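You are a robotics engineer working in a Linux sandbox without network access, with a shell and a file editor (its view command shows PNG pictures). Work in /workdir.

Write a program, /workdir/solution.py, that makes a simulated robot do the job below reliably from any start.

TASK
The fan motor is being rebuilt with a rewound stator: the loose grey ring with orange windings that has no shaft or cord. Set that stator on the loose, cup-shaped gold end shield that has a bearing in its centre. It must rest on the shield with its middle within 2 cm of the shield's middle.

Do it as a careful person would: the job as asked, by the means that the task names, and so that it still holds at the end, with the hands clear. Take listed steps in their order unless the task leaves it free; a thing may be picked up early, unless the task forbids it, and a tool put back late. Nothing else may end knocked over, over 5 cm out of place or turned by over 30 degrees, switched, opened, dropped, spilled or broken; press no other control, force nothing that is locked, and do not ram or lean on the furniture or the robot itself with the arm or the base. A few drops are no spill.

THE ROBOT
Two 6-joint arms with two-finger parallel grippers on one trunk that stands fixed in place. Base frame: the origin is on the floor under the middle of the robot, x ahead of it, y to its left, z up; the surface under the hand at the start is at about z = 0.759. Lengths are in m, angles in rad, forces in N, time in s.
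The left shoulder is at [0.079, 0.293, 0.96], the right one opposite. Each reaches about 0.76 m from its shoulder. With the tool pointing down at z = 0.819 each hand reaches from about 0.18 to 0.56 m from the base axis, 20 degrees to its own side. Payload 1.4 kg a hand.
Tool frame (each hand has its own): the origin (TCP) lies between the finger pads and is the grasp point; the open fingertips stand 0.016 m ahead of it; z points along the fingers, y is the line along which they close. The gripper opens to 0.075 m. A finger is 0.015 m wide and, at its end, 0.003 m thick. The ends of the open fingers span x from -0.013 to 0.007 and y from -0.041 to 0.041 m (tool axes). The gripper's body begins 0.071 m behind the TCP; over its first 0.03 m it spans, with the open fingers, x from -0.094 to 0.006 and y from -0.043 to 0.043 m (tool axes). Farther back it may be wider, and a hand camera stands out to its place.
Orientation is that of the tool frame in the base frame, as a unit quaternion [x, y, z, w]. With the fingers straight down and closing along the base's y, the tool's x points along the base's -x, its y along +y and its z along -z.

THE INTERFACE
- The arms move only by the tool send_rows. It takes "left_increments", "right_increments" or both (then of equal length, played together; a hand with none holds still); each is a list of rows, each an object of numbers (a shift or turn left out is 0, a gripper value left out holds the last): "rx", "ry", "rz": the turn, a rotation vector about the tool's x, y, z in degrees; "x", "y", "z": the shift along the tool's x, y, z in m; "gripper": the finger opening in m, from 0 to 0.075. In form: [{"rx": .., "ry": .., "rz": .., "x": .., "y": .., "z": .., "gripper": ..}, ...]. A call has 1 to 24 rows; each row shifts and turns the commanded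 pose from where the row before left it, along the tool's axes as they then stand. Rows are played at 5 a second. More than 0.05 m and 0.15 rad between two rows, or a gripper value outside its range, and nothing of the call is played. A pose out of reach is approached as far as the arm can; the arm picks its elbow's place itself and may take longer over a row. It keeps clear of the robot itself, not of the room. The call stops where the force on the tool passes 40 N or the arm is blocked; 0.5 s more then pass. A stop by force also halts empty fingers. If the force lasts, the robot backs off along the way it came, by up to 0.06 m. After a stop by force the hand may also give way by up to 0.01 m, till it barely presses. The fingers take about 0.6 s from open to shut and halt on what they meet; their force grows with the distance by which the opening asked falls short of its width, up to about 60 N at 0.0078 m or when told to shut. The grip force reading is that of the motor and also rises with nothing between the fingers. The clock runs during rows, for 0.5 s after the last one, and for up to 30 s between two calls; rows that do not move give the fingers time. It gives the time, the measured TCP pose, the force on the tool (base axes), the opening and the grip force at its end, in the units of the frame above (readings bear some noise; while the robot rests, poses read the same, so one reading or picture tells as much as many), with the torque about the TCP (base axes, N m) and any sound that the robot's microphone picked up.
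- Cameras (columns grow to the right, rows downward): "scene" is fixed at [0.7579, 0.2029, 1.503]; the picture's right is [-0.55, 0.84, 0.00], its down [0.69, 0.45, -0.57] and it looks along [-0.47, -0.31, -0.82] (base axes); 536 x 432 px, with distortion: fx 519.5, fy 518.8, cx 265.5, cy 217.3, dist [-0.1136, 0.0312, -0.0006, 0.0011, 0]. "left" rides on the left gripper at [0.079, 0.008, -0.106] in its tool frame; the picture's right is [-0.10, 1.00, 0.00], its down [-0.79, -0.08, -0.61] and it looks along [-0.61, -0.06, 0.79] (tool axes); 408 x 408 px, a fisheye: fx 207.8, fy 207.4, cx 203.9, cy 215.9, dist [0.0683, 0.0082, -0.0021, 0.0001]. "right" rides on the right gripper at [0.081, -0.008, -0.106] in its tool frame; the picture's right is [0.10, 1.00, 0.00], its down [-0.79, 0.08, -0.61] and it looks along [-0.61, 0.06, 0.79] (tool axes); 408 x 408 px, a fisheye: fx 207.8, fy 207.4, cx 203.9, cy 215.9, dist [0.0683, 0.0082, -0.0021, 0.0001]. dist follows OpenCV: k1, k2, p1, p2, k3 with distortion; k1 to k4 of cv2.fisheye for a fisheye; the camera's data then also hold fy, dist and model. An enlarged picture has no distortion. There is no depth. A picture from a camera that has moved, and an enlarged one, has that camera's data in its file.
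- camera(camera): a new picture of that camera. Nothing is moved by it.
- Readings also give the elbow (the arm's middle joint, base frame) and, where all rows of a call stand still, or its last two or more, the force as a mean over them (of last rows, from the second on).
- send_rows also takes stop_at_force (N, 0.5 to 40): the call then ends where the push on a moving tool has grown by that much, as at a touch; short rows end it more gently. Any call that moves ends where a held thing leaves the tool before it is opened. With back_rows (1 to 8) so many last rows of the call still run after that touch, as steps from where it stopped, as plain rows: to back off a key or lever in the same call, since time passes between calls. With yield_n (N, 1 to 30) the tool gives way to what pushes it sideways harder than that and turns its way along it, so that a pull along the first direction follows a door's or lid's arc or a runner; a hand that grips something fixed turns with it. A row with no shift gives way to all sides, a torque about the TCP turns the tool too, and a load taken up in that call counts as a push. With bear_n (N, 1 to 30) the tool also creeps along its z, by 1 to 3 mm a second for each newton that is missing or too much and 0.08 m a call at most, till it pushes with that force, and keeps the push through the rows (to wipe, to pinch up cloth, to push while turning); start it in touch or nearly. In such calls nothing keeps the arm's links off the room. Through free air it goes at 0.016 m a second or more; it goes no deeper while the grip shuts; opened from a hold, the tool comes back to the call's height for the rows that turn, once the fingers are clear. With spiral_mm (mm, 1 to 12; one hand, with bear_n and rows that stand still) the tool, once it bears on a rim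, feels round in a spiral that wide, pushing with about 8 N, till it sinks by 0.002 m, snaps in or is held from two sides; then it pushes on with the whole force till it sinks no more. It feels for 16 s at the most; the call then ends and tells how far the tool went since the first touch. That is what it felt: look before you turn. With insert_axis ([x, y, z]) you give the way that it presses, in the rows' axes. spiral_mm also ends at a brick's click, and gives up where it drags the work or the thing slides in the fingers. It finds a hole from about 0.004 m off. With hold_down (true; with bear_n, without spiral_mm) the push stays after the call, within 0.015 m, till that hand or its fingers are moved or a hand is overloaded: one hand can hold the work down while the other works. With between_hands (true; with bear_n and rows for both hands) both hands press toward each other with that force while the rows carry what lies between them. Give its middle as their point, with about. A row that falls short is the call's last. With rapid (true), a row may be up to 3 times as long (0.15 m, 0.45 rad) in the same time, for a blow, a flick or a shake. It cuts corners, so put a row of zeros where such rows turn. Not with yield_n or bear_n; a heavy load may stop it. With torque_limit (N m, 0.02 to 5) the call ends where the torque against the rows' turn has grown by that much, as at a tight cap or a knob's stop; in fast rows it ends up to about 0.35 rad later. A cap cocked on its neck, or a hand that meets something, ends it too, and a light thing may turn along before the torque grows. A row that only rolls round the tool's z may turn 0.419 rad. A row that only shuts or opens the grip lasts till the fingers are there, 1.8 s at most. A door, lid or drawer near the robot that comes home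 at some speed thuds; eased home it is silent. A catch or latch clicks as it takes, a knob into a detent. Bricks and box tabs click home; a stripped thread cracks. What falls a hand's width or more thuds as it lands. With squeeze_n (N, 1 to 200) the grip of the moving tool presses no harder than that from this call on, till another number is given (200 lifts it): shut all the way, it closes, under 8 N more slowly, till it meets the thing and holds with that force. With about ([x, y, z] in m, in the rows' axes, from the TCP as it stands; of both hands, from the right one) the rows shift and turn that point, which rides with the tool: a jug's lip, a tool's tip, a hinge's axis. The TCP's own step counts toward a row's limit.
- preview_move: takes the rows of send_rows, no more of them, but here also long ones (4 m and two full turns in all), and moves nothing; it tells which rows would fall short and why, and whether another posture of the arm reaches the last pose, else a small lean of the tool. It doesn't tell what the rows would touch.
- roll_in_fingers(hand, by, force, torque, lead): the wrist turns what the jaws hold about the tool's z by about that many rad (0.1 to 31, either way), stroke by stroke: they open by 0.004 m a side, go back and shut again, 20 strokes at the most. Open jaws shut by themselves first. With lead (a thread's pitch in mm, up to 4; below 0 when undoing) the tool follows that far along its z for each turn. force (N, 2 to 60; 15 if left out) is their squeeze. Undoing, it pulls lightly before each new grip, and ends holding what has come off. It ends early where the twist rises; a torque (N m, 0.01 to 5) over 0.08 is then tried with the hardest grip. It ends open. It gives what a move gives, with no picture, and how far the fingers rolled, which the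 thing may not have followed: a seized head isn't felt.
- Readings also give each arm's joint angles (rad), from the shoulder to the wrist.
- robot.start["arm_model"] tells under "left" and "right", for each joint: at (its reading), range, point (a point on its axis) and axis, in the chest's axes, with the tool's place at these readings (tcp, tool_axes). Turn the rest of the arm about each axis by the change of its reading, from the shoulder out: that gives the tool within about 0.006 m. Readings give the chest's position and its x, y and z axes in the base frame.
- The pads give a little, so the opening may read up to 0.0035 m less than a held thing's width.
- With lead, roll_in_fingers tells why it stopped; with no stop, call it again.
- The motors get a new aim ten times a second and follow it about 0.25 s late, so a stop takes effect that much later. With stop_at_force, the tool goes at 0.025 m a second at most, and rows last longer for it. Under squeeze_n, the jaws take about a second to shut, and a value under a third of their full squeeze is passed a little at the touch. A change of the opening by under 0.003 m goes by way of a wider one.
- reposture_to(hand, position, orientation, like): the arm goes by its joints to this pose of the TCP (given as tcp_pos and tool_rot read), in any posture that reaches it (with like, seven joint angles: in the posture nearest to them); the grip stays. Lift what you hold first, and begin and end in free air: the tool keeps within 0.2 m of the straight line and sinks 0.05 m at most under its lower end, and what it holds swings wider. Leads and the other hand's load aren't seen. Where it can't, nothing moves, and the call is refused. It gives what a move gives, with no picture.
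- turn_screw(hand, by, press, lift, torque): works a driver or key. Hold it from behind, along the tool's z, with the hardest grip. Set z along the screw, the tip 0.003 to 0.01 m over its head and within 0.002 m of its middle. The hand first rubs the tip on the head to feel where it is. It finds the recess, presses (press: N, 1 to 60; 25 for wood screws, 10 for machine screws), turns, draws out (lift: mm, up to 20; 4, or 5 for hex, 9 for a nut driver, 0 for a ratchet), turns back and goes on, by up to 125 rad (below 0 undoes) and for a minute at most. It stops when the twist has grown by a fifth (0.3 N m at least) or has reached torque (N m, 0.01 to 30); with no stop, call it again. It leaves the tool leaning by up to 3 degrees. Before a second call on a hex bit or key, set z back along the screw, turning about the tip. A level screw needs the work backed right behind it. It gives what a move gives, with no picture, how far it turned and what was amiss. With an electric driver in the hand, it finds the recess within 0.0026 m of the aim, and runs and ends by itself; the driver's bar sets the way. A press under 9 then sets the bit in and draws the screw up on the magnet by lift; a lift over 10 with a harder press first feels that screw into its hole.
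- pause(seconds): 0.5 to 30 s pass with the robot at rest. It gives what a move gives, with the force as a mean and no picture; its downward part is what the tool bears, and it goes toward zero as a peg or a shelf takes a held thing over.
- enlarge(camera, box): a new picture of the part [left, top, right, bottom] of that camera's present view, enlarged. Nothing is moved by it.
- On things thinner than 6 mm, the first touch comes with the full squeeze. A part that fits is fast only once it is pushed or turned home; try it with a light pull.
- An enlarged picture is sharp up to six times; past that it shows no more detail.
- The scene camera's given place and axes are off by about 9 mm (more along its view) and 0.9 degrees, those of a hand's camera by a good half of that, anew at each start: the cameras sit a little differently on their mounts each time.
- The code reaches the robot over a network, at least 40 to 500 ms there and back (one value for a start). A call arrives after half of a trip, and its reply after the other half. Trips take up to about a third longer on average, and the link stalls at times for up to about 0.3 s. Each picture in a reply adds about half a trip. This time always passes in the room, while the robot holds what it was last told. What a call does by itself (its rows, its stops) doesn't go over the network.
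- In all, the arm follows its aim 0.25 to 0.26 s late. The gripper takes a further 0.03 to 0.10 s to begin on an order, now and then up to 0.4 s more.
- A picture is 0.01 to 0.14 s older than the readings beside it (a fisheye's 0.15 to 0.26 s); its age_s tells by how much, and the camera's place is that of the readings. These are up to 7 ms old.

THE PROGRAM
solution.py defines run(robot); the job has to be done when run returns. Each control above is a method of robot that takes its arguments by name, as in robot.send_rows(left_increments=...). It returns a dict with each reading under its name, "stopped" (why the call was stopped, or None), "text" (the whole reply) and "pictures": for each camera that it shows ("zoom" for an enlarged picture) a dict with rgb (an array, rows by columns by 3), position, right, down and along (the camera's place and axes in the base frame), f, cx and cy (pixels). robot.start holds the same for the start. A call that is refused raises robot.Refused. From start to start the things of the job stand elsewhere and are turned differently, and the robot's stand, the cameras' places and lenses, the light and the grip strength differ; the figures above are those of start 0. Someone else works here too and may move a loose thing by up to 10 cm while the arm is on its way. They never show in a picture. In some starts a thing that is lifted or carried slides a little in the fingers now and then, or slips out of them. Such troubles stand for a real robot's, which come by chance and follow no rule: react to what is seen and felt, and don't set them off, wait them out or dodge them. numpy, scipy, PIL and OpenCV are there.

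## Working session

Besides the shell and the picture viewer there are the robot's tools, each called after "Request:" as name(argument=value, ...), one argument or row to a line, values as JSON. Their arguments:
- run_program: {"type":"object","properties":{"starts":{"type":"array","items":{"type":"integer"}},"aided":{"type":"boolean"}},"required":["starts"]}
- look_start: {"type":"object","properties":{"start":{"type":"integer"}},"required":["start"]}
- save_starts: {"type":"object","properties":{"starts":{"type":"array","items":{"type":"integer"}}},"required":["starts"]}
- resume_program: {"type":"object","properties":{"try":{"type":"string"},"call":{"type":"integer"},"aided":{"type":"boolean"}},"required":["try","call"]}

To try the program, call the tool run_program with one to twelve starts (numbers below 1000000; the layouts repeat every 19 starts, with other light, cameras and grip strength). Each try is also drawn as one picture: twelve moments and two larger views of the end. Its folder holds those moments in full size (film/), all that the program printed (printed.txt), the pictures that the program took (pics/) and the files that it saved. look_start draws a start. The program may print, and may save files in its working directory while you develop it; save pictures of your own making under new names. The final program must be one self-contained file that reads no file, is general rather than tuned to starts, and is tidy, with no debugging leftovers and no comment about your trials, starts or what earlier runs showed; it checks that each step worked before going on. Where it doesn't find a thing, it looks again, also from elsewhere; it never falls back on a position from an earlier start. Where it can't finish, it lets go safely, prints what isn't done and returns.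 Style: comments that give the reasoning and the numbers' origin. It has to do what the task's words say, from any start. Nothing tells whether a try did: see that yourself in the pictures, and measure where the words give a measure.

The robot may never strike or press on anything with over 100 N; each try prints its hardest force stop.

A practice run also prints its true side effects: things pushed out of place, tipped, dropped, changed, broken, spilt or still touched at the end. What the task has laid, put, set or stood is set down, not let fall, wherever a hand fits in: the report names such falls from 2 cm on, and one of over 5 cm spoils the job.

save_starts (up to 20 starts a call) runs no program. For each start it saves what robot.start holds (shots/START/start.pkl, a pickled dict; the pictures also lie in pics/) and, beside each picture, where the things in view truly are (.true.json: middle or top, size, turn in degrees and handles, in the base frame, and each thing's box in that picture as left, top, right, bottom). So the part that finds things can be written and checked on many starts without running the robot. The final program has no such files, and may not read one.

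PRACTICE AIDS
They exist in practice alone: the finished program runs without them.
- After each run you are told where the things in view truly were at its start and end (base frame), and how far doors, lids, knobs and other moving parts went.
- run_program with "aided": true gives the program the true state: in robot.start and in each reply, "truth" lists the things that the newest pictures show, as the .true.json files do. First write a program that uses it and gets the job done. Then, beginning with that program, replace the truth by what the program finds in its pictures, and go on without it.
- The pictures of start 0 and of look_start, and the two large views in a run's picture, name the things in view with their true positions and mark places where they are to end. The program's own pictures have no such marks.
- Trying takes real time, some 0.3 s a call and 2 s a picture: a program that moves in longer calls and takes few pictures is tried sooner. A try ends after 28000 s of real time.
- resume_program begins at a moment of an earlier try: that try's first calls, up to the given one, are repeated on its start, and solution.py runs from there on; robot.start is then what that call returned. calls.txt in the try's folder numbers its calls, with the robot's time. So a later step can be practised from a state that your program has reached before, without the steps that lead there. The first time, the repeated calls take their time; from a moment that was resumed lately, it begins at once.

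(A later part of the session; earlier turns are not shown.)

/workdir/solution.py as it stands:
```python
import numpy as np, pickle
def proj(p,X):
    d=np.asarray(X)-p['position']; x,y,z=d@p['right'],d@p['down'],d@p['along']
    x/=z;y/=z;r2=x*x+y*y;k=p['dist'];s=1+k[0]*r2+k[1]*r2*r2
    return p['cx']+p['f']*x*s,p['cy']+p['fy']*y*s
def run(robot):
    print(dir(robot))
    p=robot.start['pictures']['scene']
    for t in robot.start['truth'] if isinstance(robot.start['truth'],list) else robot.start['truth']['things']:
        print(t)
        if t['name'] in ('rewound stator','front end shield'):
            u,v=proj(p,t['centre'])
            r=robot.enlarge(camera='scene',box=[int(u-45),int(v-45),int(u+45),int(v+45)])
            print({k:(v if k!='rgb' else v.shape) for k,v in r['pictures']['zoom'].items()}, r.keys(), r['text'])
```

View /workdir/dev/a.png

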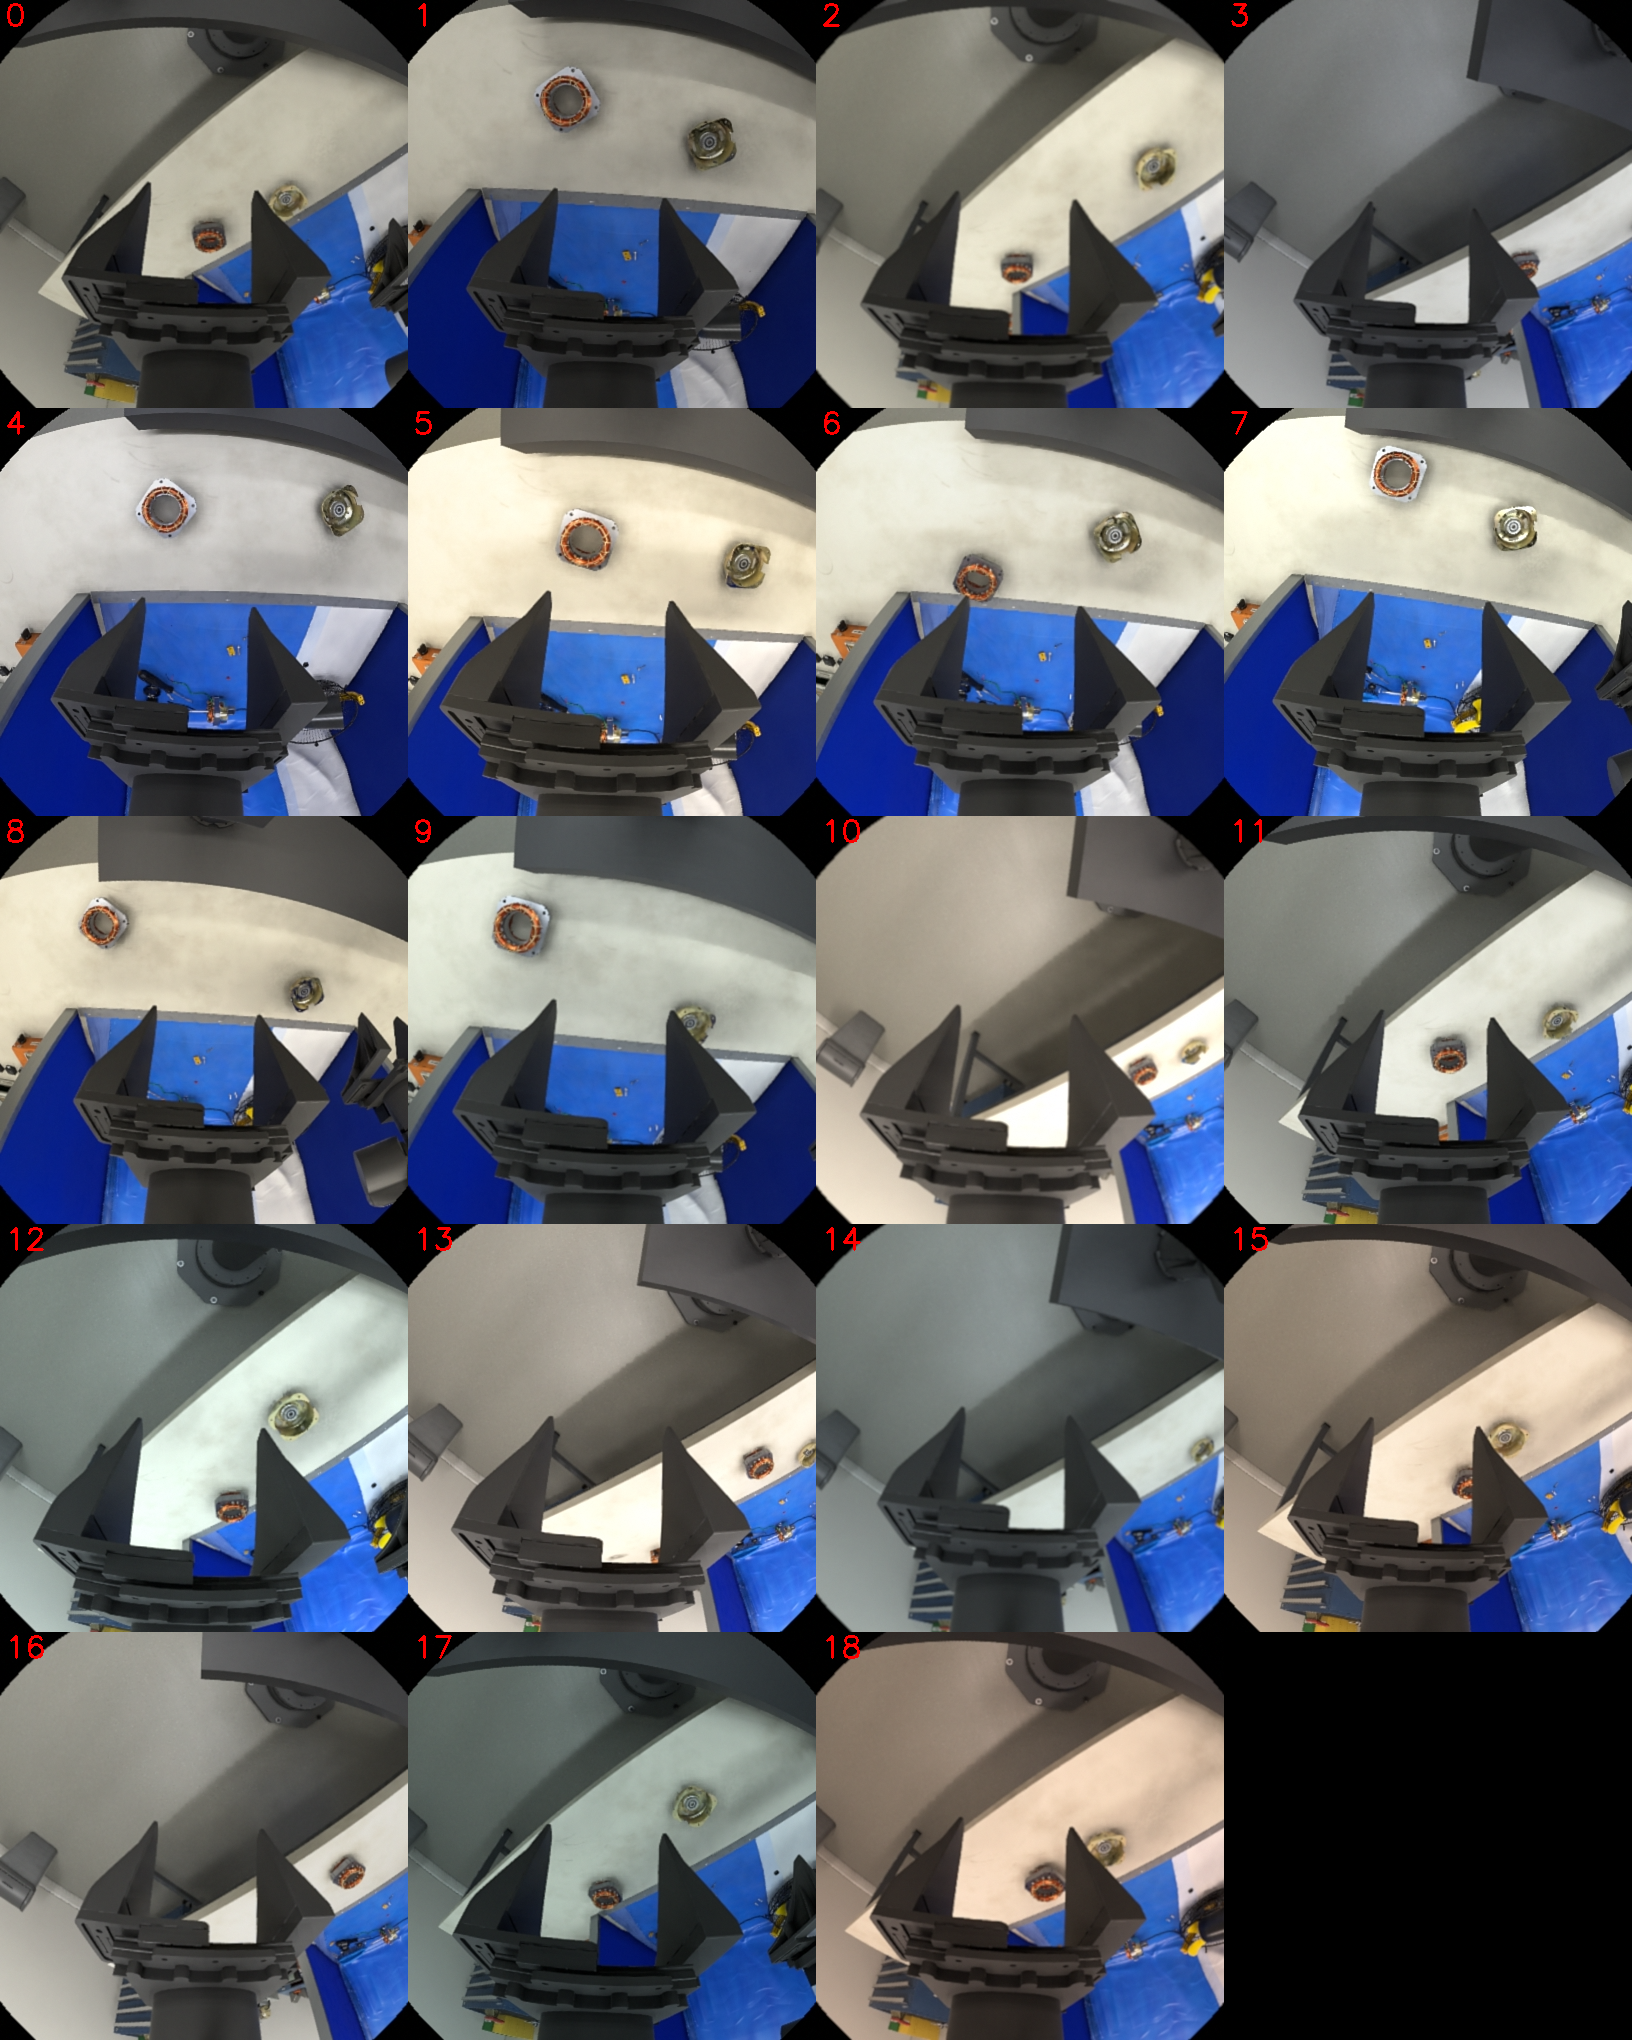

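Request:
run_program(
  starts=[0,9,14],
  aided=true,
)

```text
start 0: the program ran to its end; ended at 1 s after 2 calls; force stops 0; side effects: none; picture: runs/002_start0/film.png
truly, at the start (base frame, m): rewound stator middle [0.558, -0.098, 0.782], turned 14.0 degrees; front end shield middle [0.45, 0.059, 0.771], turned 143.0 degrees; long self-tapping screw middle [0.58, 0.169, 0.763], turned -109.0 degrees; worn bearing middle [0.52, 0.367, 0.763], turned -45.0 degrees; left front guard clip middle [0.464, 0.453, 0.838], turned to 90.0 degrees (shut 0.0, open 90.0); plain yoke clamp middle [0.629, 0.175, 0.763], turned 67.0 degrees; motor cover middle [0.55, 0.46, 0.865], turned 42.0 degrees; motor cowl middle [0.597, 0.464, 0.815], turned -50.0 degrees; rear fan guard middle [0.586, 0.529, 0.835], turned -44.0 degrees; fan yoke middle [0.587, 0.527, 0.817], turned -7.0 degrees
truly, at the end (base frame, m): rewound stator middle [0.558, -0.098, 0.782], turned 14.0 degrees; front end shield middle [0.45, 0.059, 0.771], turned 143.0 degrees; long self-tapping screw middle [0.58, 0.169, 0.763], turned -109.0 degrees; worn bearing middle [0.52, 0.367, 0.763], turned -45.0 degrees; left front guard clip middle [0.464, 0.453, 0.838], turned to 90.0 degrees (shut 0.0, open 90.0); plain yoke clamp middle [0.629, 0.175, 0.763], turned 67.0 degrees; motor cover middle [0.55, 0.46, 0.865], turned 42.0 degrees; motor cowl middle [0.597, 0.464, 0.815], turned -50.0 degrees; rear fan guard middle [0.586, 0.529, 0.835], turned -44.0 degrees; fan yoke middle [0.587, 0.527, 0.817], turned -7.0 degrees
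truly, parts that move: left front guard clip turns from 0 (shut) to 90 (open) degrees: 90 at the start, 90 to 90 on the way, 90 at the end
ce__', '__reduce_ex__', '__repr__', '__setattr__', '__sizeof__', '__static_attributes__', '__str__', '__subclasshook__', '__weakref__', '_answer', '_n', 'start']
{'name': 'rewound stator', 'centre': [0.558, -0.098, 0.782], 'size': [0.073, 0.073, 0.046], 'yaw': 14.0, 'tilt': 0, 'foot_top_z': [0.759, 0.805]}
{'position': array([0.7579, 0.2029, 1.503 ]), 'right': array([-0.5491,  0.8358,  0.    ]), 'down': array([ 0.6893,  0.4528, -0.5656]), 'along': array([-0.4727, -0.3105, -0.8247]), 'f': 2442.9, 'cx': 713.4, 'cy': -201.5, 'age_s': 0.049, 'rgb': (434, 536, 3)} dict_keys(['stopped', 'text', '4.70 times; it has an f, cx and cy of its own', 'truth', 'pictures']) 4.70 times; it has an f, cx and cy of its own
{'name': 'front end shield', 'centre': [0.45, 0.059, 0.771], 'size': [0.071, 0.071, 0.024], 'yaw': 143.0, 'tilt': 0, 'foot_top_z': [0.759, 0.783]}
{'position': array([0.7579, 0.2029, 1.503 ]), 'right': array([-0.5491,  0.8358,  0.    ]), 'down': array([ 0.6893,  0.4528, -0.5656]), 'along': array([-0.4727, -0.3105, -0.8247]), 'f': 2465.6, 'cx': 117.0, 'cy': -208.2, 'age_s': 0.036, 'rgb': (434, 536, 3)} dict_keys(['stopped', 'text', '4.75 times; it has an f, cx and cy of its own', 'truth', 'pictures']) 4.75 times; it has an f, cx and cy of its own
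{'name': 'long self-tapping screw', 'centre': [0.58, 0.169, 0.763], 'size': [0.007, 0.007, 0.02], 'yaw': -109.0, 'tilt': 84, 'foot_top_z': [0.757, 0.768]}
{'name': 'worn bearing', 'centre': [0.52, 0.367, 0.763], 'size': [0.016, 0.016, 0.006], 'yaw': -45.0, 'tilt': 0, 'foot_top_z': [0.76, 0.766]}
{'name': 'left front guard clip', 'centre': [0.464, 0.453, 0.838], 'handles': [[0.458, 0.45, 0.836]], 'moves': 'turns', 'axis': [0.51, -0.83, -0.23], 'pivot': [0.475, 0.458, 0.843], 'now': 90.0, 'shut_open': [0.0, 90.0]}
{'name': 'plain yoke clamp', 'centre': [0.629, 0.175, 0.763], 'size': [0.027, 0.014, 0.007], 'yaw': 67.0, 'tilt': 0, 'foot_top_z': [0.76, 0.767]}
{'name': 'motor cover', 'centre': [0.55, 0.46, 0.865], 'size': [0.099, 0.099, 0.134], 'yaw': 42.0, 'tilt': 103, 'foot_top_z': [0.785, 0.946]}
{'name': 'motor cowl', 'centre': [0.597, 0.464, 0.815], 'size': [0.097, 0.097, 0.022], 'yaw': -50.0, 'tilt': 10, 'foot_top_z': [0.794, 0.836]}
{'name': 'rear fan guard', 'centre': [0.586, 0.529, 0.835], 'size': [0.267, 0.277, 0.05], 'yaw': -44.0, 'tilt': 14, 'foot_top_z': [0.765, 0.904]}
{'name': 'fan yoke', 'centre': [0.587, 0.527, 0.817], 'size': [0.305, 0.027, 0.126], 'yaw': -7.0, 'tilt': 42, 'foot_top_z': [0.751, 0.883]}

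start 9: the program ran to its end; ended at 1 s after 2 calls; force stops 0; side effects: none; picture: runs/002_start9/film.png
truly, at the start (base frame, m): rewound stator middle [0.231, -0.455, 0.782], turned 165.0 degrees; front end shield middle [0.363, -0.173, 0.771], turned -5.0 degrees; plain yoke clamp middle [0.568, -0.271, 0.763], turned 22.0 degrees
truly, at the end (base frame, m): rewound stator middle [0.231, -0.455, 0.782], turned 165.0 degrees; front end shield middle [0.363, -0.173, 0.771], turned -5.0 degrees; plain yoke clamp middle [0.568, -0.271, 0.763], turned 22.0 degrees
['Refused', '__class__', '__delattr__', '__dict__', '__dir__', '__doc__', '__eq__', '__firstlineno__', '__format__', '__ge__', '__getattr__', '__getattribute__', '__getstate__', '__gt__', '__hash__', '__init__', '__init_subclass__', '__le__', '__lt__', '__module__', '__ne__', '__new__', '__reduce__', '__reduce_ex__', '__repr__', '__setattr__', '__sizeof__', '__static_attributes__', '__str__', '__subclasshook__', '__weakref__', '_answer', '_n', 'start']
{'name': 'rewound stator', 'centre': [0.231, -0.455, 0.782], 'size': [0.073, 0.073, 0.046], 'yaw': 165.0, 'tilt': 0, 'foot_top_z': [0.759, 0.805]}
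{'position': array([0.7626, 0.0388, 1.341 ]), 'right': array([-0.4167,  0.909 ,  0.    ]), 'down': array([ 0.5396,  0.2473, -0.8048]), 'along': array([-0.7316, -0.3354, -0.5935]), 'f': 2461.0, 'cx': 903.5, 'cy': 102.3, 'age_s': 0.052, 'rgb': (434, 536, 3)} dict_keys(['stopped', 'text', '4.74 times; it has an f, cx and cy of its own', 'truth', 'pictures']) 4.74 times; it has an f, cx and cy of its own
{'name': 'front end shield', 'centre': [0.363, -0.173, 0.771], 'size': [0.071, 0.071, 0.024], 'yaw': -5.0, 'tilt': 0, 'foot_top_z': [0.759, 0.783]}
{'position': array([0.7626, 0.0388, 1.341 ]), 'right': array([-0.4167,  0.909 ,  0.    ]), 'down': array([ 0.5396,  0.2473, -0.8048]), 'along': array([-0.7316, -0.3354, -0.5935]), 'f': 2425.1, 'cx': 361.1, 'cy': -444.7, 'age_s': 0.102, 'rgb': (434, 536, 3)} dict_keys(['stopped', 'text', '4.67 times; it has an f, cx and cy of its own', 'truth', 'pictures']) 4.67 times; it has an f, cx and cy of its own
{'name': 'plain yoke clamp', 'centre': [0.568, -0.271, 0.763], 'size': [0.027, 0.014, 0.007], 'yaw': 22.0, 'tilt': 0, 'foot_top_z': [0.76, 0.767]}

start 14: the program ran to its end; ended at 1 s after 2 calls; force stops 0; side effects: none; picture: runs/002_start14/film.png
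truly, at the start (base frame, m): rewound stator middle [0.575, -0.176, 0.782], turned -75.0 degrees; front end shield middle [0.401, 0.084, 0.771], turned 141.0 degrees; worn bearing middle [0.52, 0.367, 0.763], turned -45.0 degrees; plain yoke clamp middle [0.629, 0.175, 0.763], turned 67.0 degrees; left front guard clip middle [0.464, 0.453, 0.838], turned to 90.0 degrees (shut 0.0, open 90.0); motor cover middle [0.55, 0.46, 0.865], turned 42.0 degrees
truly, at the end (base frame, m): rewound stator middle [0.575, -0.176, 0.782], turned -75.0 degrees; front end shield middle [0.401, 0.084, 0.771], turned 141.0 degrees; long self-tapping screw middle [0.58, 0.169, 0.763], turned -109.0 degrees; motor screw middle [0.617, 0.188, 0.763], turned 138.0 degrees; worn bearing middle [0.52, 0.367, 0.763], turned -45.0 degrees; plain yoke clamp middle [0.629, 0.175, 0.763], turned 67.0 degrees; left front guard clip middle [0.464, 0.453, 0.838], turned to 90.0 degrees (shut 0.0, open 90.0); motor cover middle [0.55, 0.46, 0.865], turned 42.0 degrees
truly, parts that move: left front guard clip turns from 0 (shut) to 90 (open) degrees: 90 at the start, 90 to 90 on the way, 90 at the end
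['Refused', '__class__', '__delattr__', '__dict__', '__dir__', '__doc__', '__eq__', '__firstlineno__', '__format__', '__ge__', '__getattr__', '__getattribute__', '__getstate__', '__gt__', '__hash__', '__init__', '__init_subclass__', '__le__', '__lt__', '__module__', '__ne__', '__new__', '__reduce__', '__reduce_ex__', '__repr__', '__setattr__', '__sizeof__', '__static_attributes__', '__str__', '__subclasshook__', '__weakref__', '_answer', '_n', 'start']
{'name': 'rewound stator', 'centre': [0.575, -0.176, 0.782], 'size': [0.073, 0.073, 0.046], 'yaw': -75.0, 'tilt': 0, 'foot_top_z': [0.759, 0.805]}
{'position': array([-0.2418, -0.5795,  1.3564]), 'right': array([ 0.6101, -0.7923,  0.    ]), 'down': array([-0.363 , -0.2795, -0.8889]), 'along': array([ 0.7043,  0.5423, -0.4582]), 'f': 2402.9, 'cx': -137.5, 'cy': -13.0, 'age_s': 0.056, 'rgb': (434, 536, 3)} dict_keys(['stopped', 'text', '4.76 times; it has an f, cx and cy of its own', 'truth', 'pictures']) 4.76 times; it has an f, cx and cy of its own
{'name': 'front end shield', 'centre': [0.401, 0.084, 0.771], 'size': [0.071, 0.071, 0.024], 'yaw': 141.0, 'tilt': 0, 'foot_top_z': [0.759, 0.783]}
{'position': array([-0.2418, -0.5795,  1.3564]), 'right': array([ 0.6101, -0.7923,  0.    ]), 'down': array([-0.363 , -0.2795, -0.8889]), 'along': array([ 0.7043,  0.5423, -0.4582]), 'f': 2407.4, 'cx': 568.5, 'cy': -8.2, 'age_s': 0.049, 'rgb': (434, 536, 3)} dict_keys(['stopped', 'text', '4.77 times; it has an f, cx and cy of its own', 'truth', 'pictures']) 4.77 times; it has an f, cx and cy of its own
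{'name': 'worn bearing', 'centre': [0.52, 0.367, 0.763], 'size': [0.016, 0.016, 0.006], 'yaw': -45.0, 'tilt': 0, 'foot_top_z': [0.76, 0.766]}
{'name': 'plain yoke clamp', 'centre': [0.629, 0.175, 0.763], 'size': [0.027, 0.014, 0.007], 'yaw': 67.0, 'tilt': 0, 'foot_top_z': [0.76, 0.767]}
{'name': 'left front guard clip', 'centre': [0.464, 0.453, 0.838], 'handles': [[0.458, 0.45, 0.836]], 'moves': 'turns', 'axis': [0.51, -0.83, -0.23], 'pivot': [0.475, 0.458, 0.843], 'now': 90.0, 'shut_open': [0.0, 90.0]}
{'name': 'motor cover', 'centre': [0.55, 0.46, 0.865], 'size': [0.099, 0.099, 0.134], 'yaw': 42.0, 'tilt': 103, 'foot_top_z': [0.785, 0.946]}
```

```bash
cd /workdir; ls runs/002_start0 runs/002_start0/*/; python3 -c "
import cv2,glob,numpy as np
rows=[]
for s in (0,9,14):
    rows.append(np.hstack([cv2.resize(cv2.imread(f),None,fx=1.4,fy=1.4,interpolation=cv2.INTER_CUBIC) for f in sorted(glob.glob(f'runs/002_start{s}/pics/*zoom*.png'))]))
cv2.imwrite('dev/a.png',np.vstack(rows))"
```

```text
runs/002_start0:
calls.txt
film
film.png
pics
printed.txt
solution.py

runs/002_start0/film/:
00_0s.png
01_0s.png
02_0s.png
03_0s.png
04_0s.png
05_0s.png
06_1s.png
07_1s.png
08_1s.png
09_1s.png
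10_1s.png
11_1s.png

runs/002_start0/pics/:
000_left.json
000_left.png
000_right.json
000_right.png
000_scene.json
000_scene.png
001_zoom.json
001_zoom.png
002_zoom.json
002_zoom.png
```

View /workdir/dev/a.png

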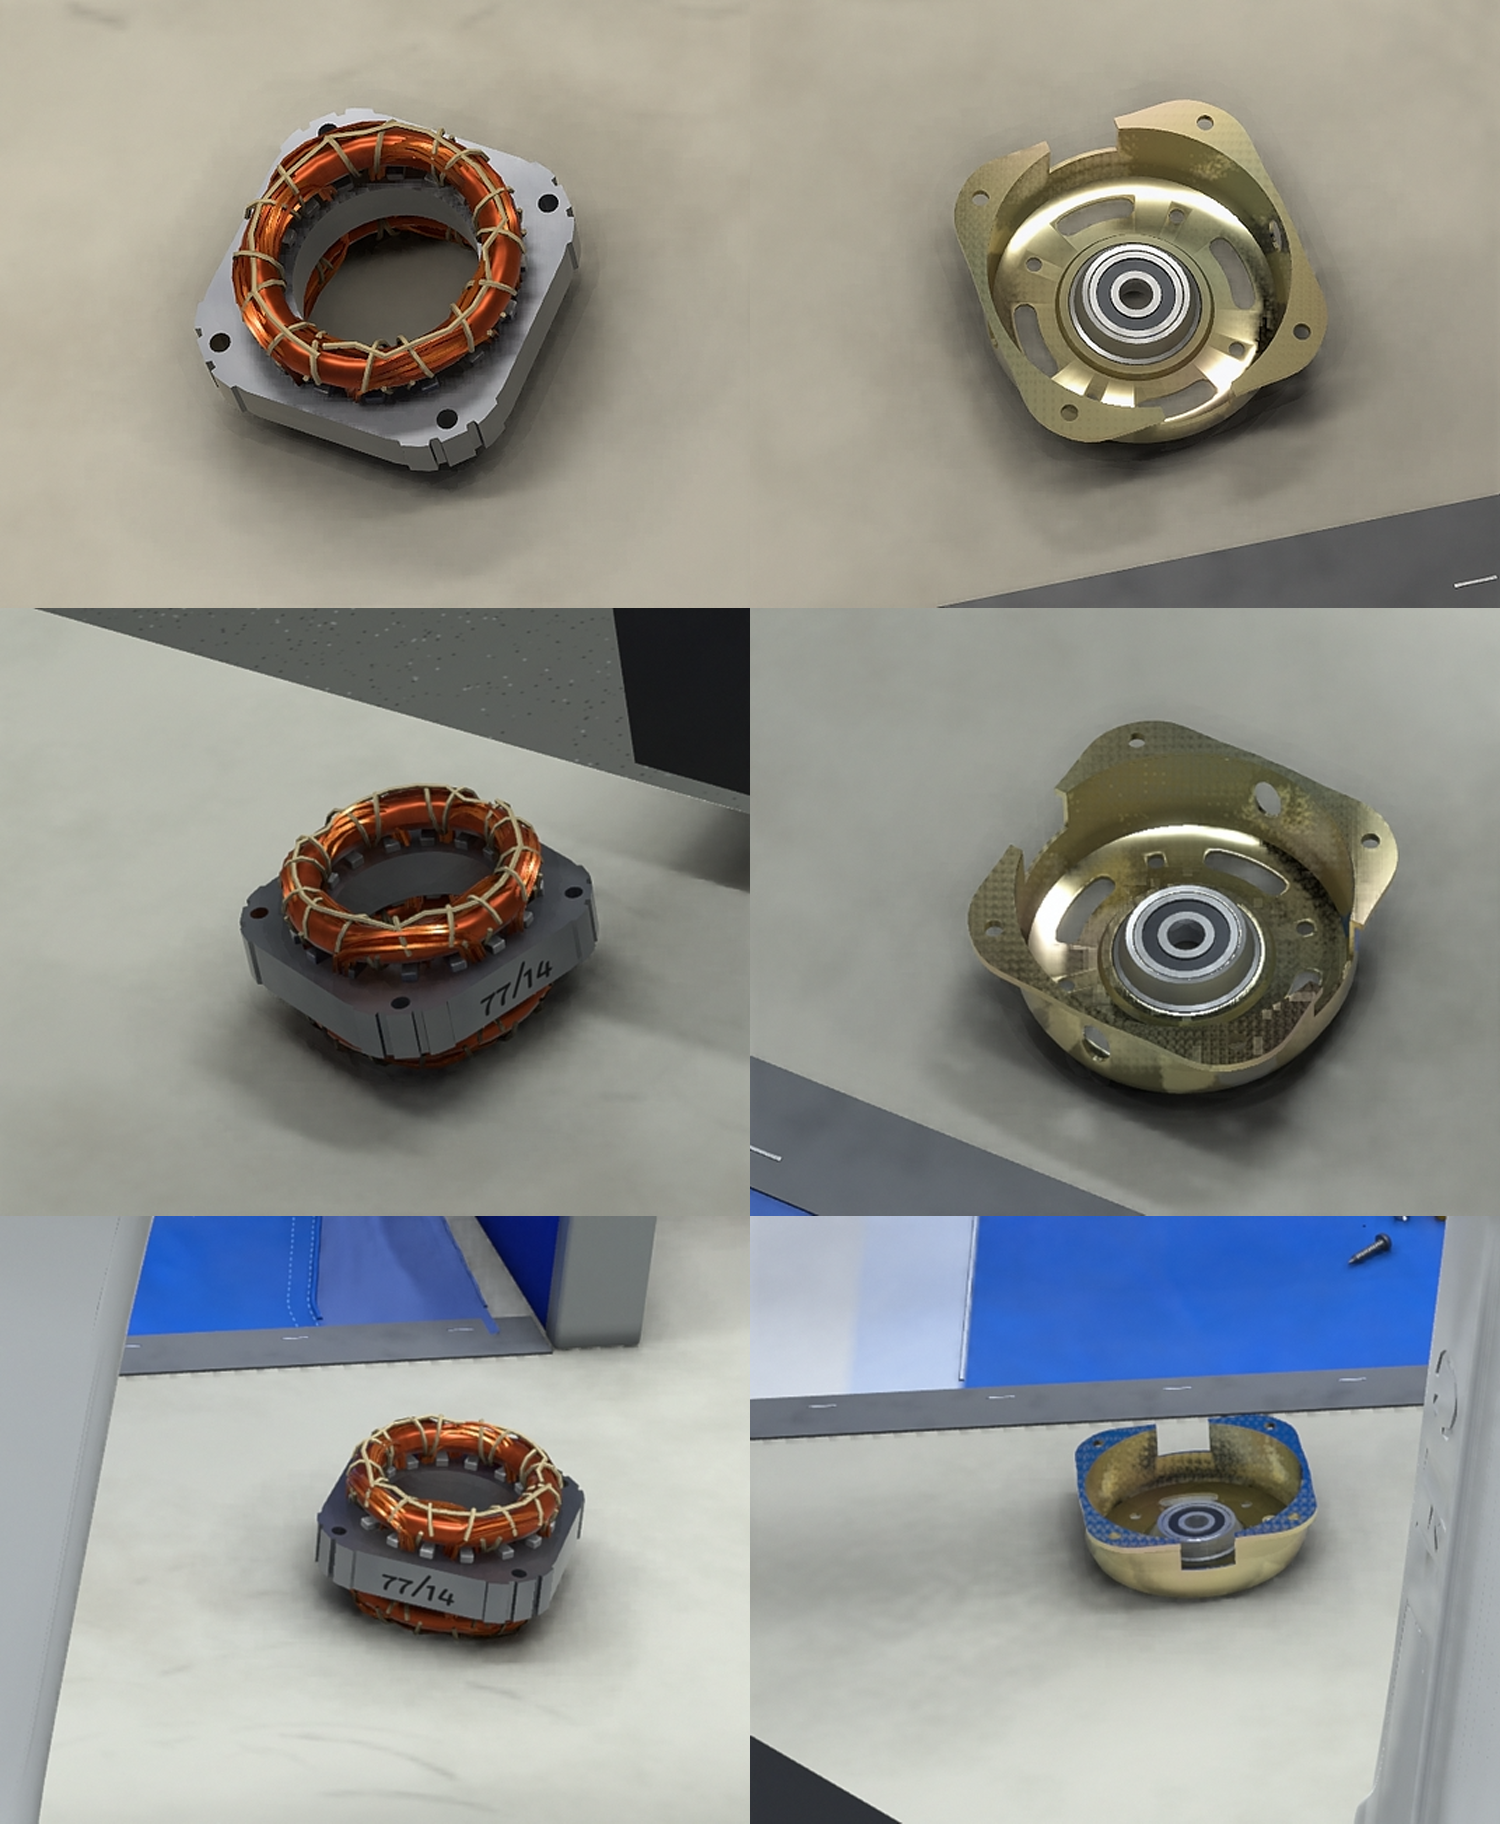

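```bash
cd /workdir; cat > dev/ortho.py <<'E'
import pickle,numpy as np,cv2,json,sys
def project(p,X):
    d=np.asarray(X,float)-p['position']; x,y,z=d@p['right'],d@p['down'],d@p['along']
    m=p.get('model'); fy=p.get('fy',p['f'])
    if m=='fisheye':
        r=np.hypot(x,y)+1e-12; th=np.arctan2(r,z); k=p['dist']
        td=th*(1+k[0]*th**2+k[1]*th**4+k[2]*th**6+k[3]*th**8); a,b=x/r*td,y/r*td
    else:
        a,b=x/z,y/z
        if m=='radial':
            k=p['dist'];r2=a*a+b*b;s=1+k[0]*r2+k[1]*r2*r2
            a,b=a*s+2*k[2]*a*b+k[3]*(r2+2*a*a),b*s+k[2]*(r2+2*b*b)+2*k[3]*a*b
    return np.stack([p['cx']+p['f']*a,p['cy']+fy*b],-1)
def ortho(p,z,x0,x1,y0,y1,res):
    xs=np.arange(x1,x0,-res); ys=np.arange(y1,y0,-res)
    X=np.stack(list(np.meshgrid(xs,ys,indexing='ij'))+[np.full((len(xs),len(ys)),z)],-1)
    uv=project(p,X).astype(np.float32)
    return cv2.remap(p['rgb'],uv[...,0],uv[...,1],cv2.INTER_LINEAR)
if __name__=='__main__':
  out=[]
  for grp in ([13,12,15],[6,1,4]):
    row=[]
    for i in grp:
        s=pickle.load(open(f'shots/{i}/start.pkl','rb'))
        im=ortho(s['pictures']['scene'],0.759,-0.1,1.0,-0.7,0.6,0.0025)[:,:,::-1].copy()
        for g in np.arange(-0.7,1.01,0.1):
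            cv2.line(im,(0,int((1-g)/.0025)),(600,int((1-g)/.0025)),(0,255,0) if abs(g)<.01 else (0,120,0),1)
            cv2.line(im,(int((.6-g)/.0025),0),(int((.6-g)/.0025),600),(0,255,0) if abs(g)<.01 else (0,120,0),1)
        for j in range(19):
            T={t['name']:t for t in json.load(open(f'shots/{j}/pics/000_scene.true.json'))['things']}
            a=T['rewound stator']['centre'];b=T['front end shield']['centre']
            if (a[0]<.4)==(i in (6,1,4)):
                for c,col in ((a,(0,0,255)),(b,(0,255,255))): cv2.circle(im,(int((.6-c[1])/.0025),int((1-c[0])/.0025)),3,col,-1)
        row.append(im)
    out.append(np.hstack(row))
  cv2.imwrite('dev/a.png',np.vstack(out))
E
python3 dev/ortho.py
```

```text
(no output)
```

View /workdir/dev/a.png

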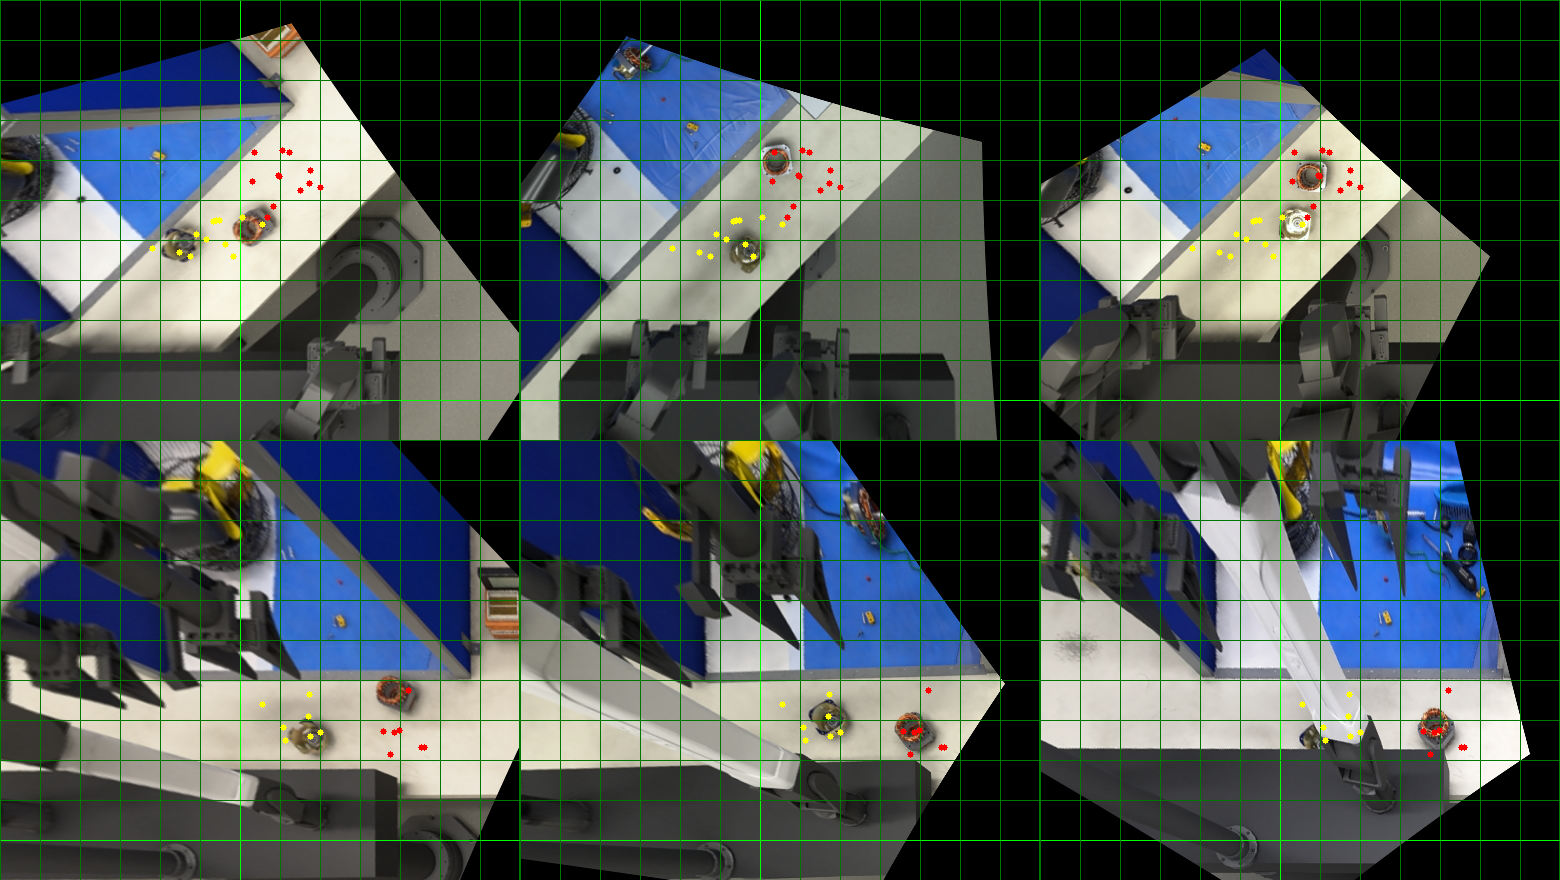

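```bash
cd /workdir; cat > dev/kin.py <<'E'
import numpy as np, pickle, json
from scipy.spatial.transform import Rotation as Rot
from scipy.optimize import least_squares
class Model:
    def __init__(s,start,hand):
        m=start['arm_model'][hand]; s.at=np.array(m['at']); s.pt=np.array(m['point']); s.ax=np.array(m['axis']); s.rng=np.array(m['range'])
        s.tcp=np.array(m['tcp']); s.R0=np.array(m['tool_axes']).T; s.c=np.array(start['chest position']); s.free=s.rng[:,1]>s.rng[:,0]
    def fk(s,q):
        R=np.eye(3); t=np.zeros(3)
        for i in np.flatnonzero(s.free):
            Ri=Rot.from_rotvec(s.ax[i]/np.linalg.norm(s.ax[i])*(q[i]-s.at[i])).as_matrix()
            t=t+R@(s.pt[i]-Ri@s.pt[i]); R=R@Ri
        return s.c+t+R@s.tcp, R@s.R0
    def ik(s,p,R,q0=None):
        q=(s.at if q0 is None else q0).copy()
        def f(x):
            q[s.free]=x; a,b=s.fk(q); return np.r_[a-p,0.2*Rot.from_matrix(b@R.T).as_rotvec()]
        r=least_squares(f,q[s.free],bounds=s.rng[s.free].T); q[s.free]=r.x
        return q,np.linalg.norm(r.fun)
def ori(yaw,lean):
    return (Rot.from_euler('z',yaw)*Rot.from_euler('y',np.pi-lean)).as_matrix()
if __name__=='__main__':
    s=pickle.load(open('shots/0/start.pkl','rb')); M=Model(s,'right')
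    np.set_printoptions(precision=2,suppress=True)
    for r in (0.16,0.2,0.25,0.3,0.4,0.5,0.55,0.6,0.62,0.65,0.68):
        print('r',r)
        for lean in (0,15,30,40,50):
          o=[]
          for z in (0.80,0.87):
            q,e=M.ik(np.array([0.06+r,-0.3,z]),ori(0,np.radians(lean)))
            o.append(str(q[[1,3,4]]) if e<1e-3 else '--')
          if o!=['--','--']: print('   ',lean,*o)
E
python3 dev/kin.py
```

```text
r 0.16
    0 [0.04 2.58 0.52] [-0.16  2.43  0.88]
    15 [-0.24  2.81  0.31] [-0.46  2.61  0.74]
    30 [-0.58  3.03  0.16] [-0.81  2.79  0.64]
    40 -- [-1.08  2.9   0.63]
    50 -- [-1.42  3.    0.69]
r 0.2
    0 [0.18 2.42 0.54] [-0.    2.28  0.86]
    15 [-0.06  2.67  0.27] [-0.27  2.49  0.66]
    30 [-0.29  2.91 -0.  ] [-0.56  2.71  0.47]
    40 -- [-0.77  2.85  0.36]
    50 -- [-1.02  2.99  0.3 ]
r 0.25
    0 [0.33 2.21 0.6 ] [0.18 2.08 0.88]
    15 [0.12 2.48 0.28] [-0.06  2.33  0.62]
    30 [-0.05  2.74 -0.07] [-0.3   2.57  0.35]
    40 [-0.12  2.91 -0.35] [-0.45  2.74  0.16]
    50 -- [-0.59  2.9  -0.04]
r 0.3
    0 [0.49 1.98 0.68] [0.35 1.85 0.93]
    15 [0.28 2.27 0.33] [0.12 2.13 0.62]
    30 [ 0.13  2.54 -0.06] [-0.08  2.4   0.3 ]
    40 [ 0.08  2.72 -0.36] [-0.2   2.58  0.06]
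    50 [ 0.11  2.89 -0.73] [-0.29  2.76 -0.2 ]
r 0.4
    0 [0.82 1.4  0.92] [0.73 1.27 1.15]
    15 [0.59 1.78 0.5 ] [0.48 1.66 0.74]
    30 [0.43 2.11 0.07] [0.28 2.   0.34]
    40 [ 0.38  2.31 -0.24] [0.18 2.2  0.06]
    50 [ 0.37  2.48 -0.58] [ 0.12  2.39 -0.25]
r 0.5
    15 [0.97 1.11 0.8 ] [0.91 0.94 1.03]
    30 [0.74 1.58 0.29] [0.63 1.47 0.52]
    40 [ 0.66  1.82 -0.04] [0.52 1.73 0.2 ]
    50 [ 0.62  2.02 -0.37] [ 0.45  1.95 -0.13]
r 0.55
    15 [1.41 0.24 1.23] --
    30 [0.93 1.24 0.45] [0.85 1.1  0.67]
    40 [0.82 1.53 0.1 ] [0.7  1.43 0.31]
    50 [ 0.76  1.75 -0.25] [ 0.61  1.69 -0.03]
r 0.6
    30 [1.21 0.7  0.71] [1.3  0.24 1.08]
    40 [1.01 1.16 0.27] [0.92 1.04 0.48]
    50 [ 0.92  1.45 -0.09] [0.79 1.37 0.1 ]
r 0.62
    40 [1.1  0.97 0.37] [1.04 0.82 0.59]
    50 [ 0.99  1.3  -0.02] [0.87 1.22 0.17]
r 0.65
    40 [1.34 0.5  0.6 ] --
    50 [1.12 1.04 0.11] [1.02 0.95 0.3 ]
r 0.68
    50 [1.31 0.66 0.3 ] [1.28 0.44 0.55]
```

```bash
cd /workdir; cat > dev/base0.py <<'E'
import numpy as np, pickle, cv2
from scipy.spatial.transform import Rotation as Rot
np.set_printoptions(precision=4,suppress=True,linewidth=200)
def ori(yaw,lean):
    return (Rot.from_euler('z',yaw)*Rot.from_euler('y',np.pi-lean)).as_matrix()
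def project(p,X):
    d=np.asarray(X,float)-p['position']; x,y,z=d@p['right'],d@p['down'],d@p['along']
    m=p.get('model'); fy=p.get('fy',p['f'])
    if m=='fisheye':
        r=np.hypot(x,y)+1e-12; th=np.arctan2(r,z); k=p['dist']
        td=th*(1+k[0]*th**2+k[1]*th**4+k[2]*th**6+k[3]*th**8); a,b=x/r*td,y/r*td
    else:
        a,b=x/z,y/z
        if m=='radial':
            k=p['dist'];r2=a*a+b*b;s=1+k[0]*r2+k[1]*r2*r2
            a,b=a*s+2*k[2]*a*b+k[3]*(r2+2*a*a),b*s+k[2]*(r2+2*b*b)+2*k[3]*a*b
    return np.stack([p['cx']+p['f']*a,p['cy']+fy*b],-1)
class Arm:
    def __init__(s,robot,hand):
        s.robot=robot;s.h=hand;s.r=robot.start; s.p,s.R=s.read(); s.log=[]
    def read(s):
        return np.array(s.r[s.h+'_tcp_pos']),Rot.from_quat(s.r[s.h+'_tool_rot']).as_matrix()
    def rows(s,p,R,step,grip=None):
        rv=Rot.from_matrix(s.R.T@R).as_rotvec(); d=p-s.p
        n=max(1,int(np.ceil(max(np.linalg.norm(d)/step,np.linalg.norm(rv)/0.12))))
        out=[];Rk=s.R
        for k in range(n):
            l=Rk.T@d/n; a=np.degrees(rv/n)
            out.append(dict(x=l[0],y=l[1],z=l[2],rx=a[0],ry=a[1],rz=a[2]))
            if grip is not None: out[-1]['gripper']=grip
            Rk=Rk@Rot.from_rotvec(rv/n).as_matrix()
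        return [{k:float(v) for k,v in r.items()} for r in out]
    def send(s,rows,**kw):
        s.r=s.robot.send_rows(**{s.h+'_increments':rows},**kw); s.log.append(s.r); return s.r
    def go(s,p,R,step=0.03,grip=None,**kw):
        p=np.array(p,float); rows=s.rows(p,R,step,grip)
        for i in range(0,len(rows),24): s.send(rows[i:i+24],**kw)
        s.p,s.R=p,R; s.show('go')
    def show(s,tag):
        a,b=s.read()
        print(tag,'t',s.r['clock'],'cmd',s.p,'err',(a-s.p)*1000,np.degrees(Rot.from_matrix(b@s.R.T).as_rotvec()).round(1),'F',s.r[s.h+'_wrist_force'],'op',s.r[s.h+'_opening'],s.r[s.h+'_gripper_force'],s.r['stopped'],list(s.r.get('pictures',{})))
    def zoom(s,X,half,cam=None):
        cam=cam or s.h
        u,v=project(s.r['pictures'][cam],X)
        r=s.robot.enlarge(camera=cam,box=[int(max(0,u-half)),int(max(0,v-half)),int(u+half),int(v+half)]); s.log.append(r); return r['pictures']['zoom']
def truth(r,n):
    return [t for t in r['truth'] if t['name']==n][0]
E
cat > dev/e1.py <<'E'
def run(robot):
    A=Arm(robot,'right')
    S=np.array(truth(robot.start,'rewound stator')['centre']); H=np.array(truth(robot.start,'front end shield')['centre'])
    for X in (S,H):
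        d=X[:2]-[0.06,-0.3]; r=np.linalg.norm(d); yaw=np.arctan2(d[1],d[0]); u=np.r_[d/r,0]
        lean=np.radians(np.interp(r,[0.2,0.3,0.45,0.62],[0,15,20,43]))
        R=ori(yaw,lean)
        p=X+[0,0,0.11]
        print(robot.preview_move(right_increments=A.rows(p,R,0.2))['text'])
        A.go(p,R); print(A.r['text'])
        A.zoom(X,60)
        A.send([{},{}]); A.show('still')
        A.go(X+[0,0,0.07],R)
        A.zoom(X,75)
        A.zoom(A.read()[0]+A.read()[1][:,2]*0.016,90)
        A.go(p,R)
    pickle.dump([robot.start]+A.log,open('log.pkl','wb'))
E
cat dev/base0.py dev/e1.py > solution.py
```

```text
(no output)
```

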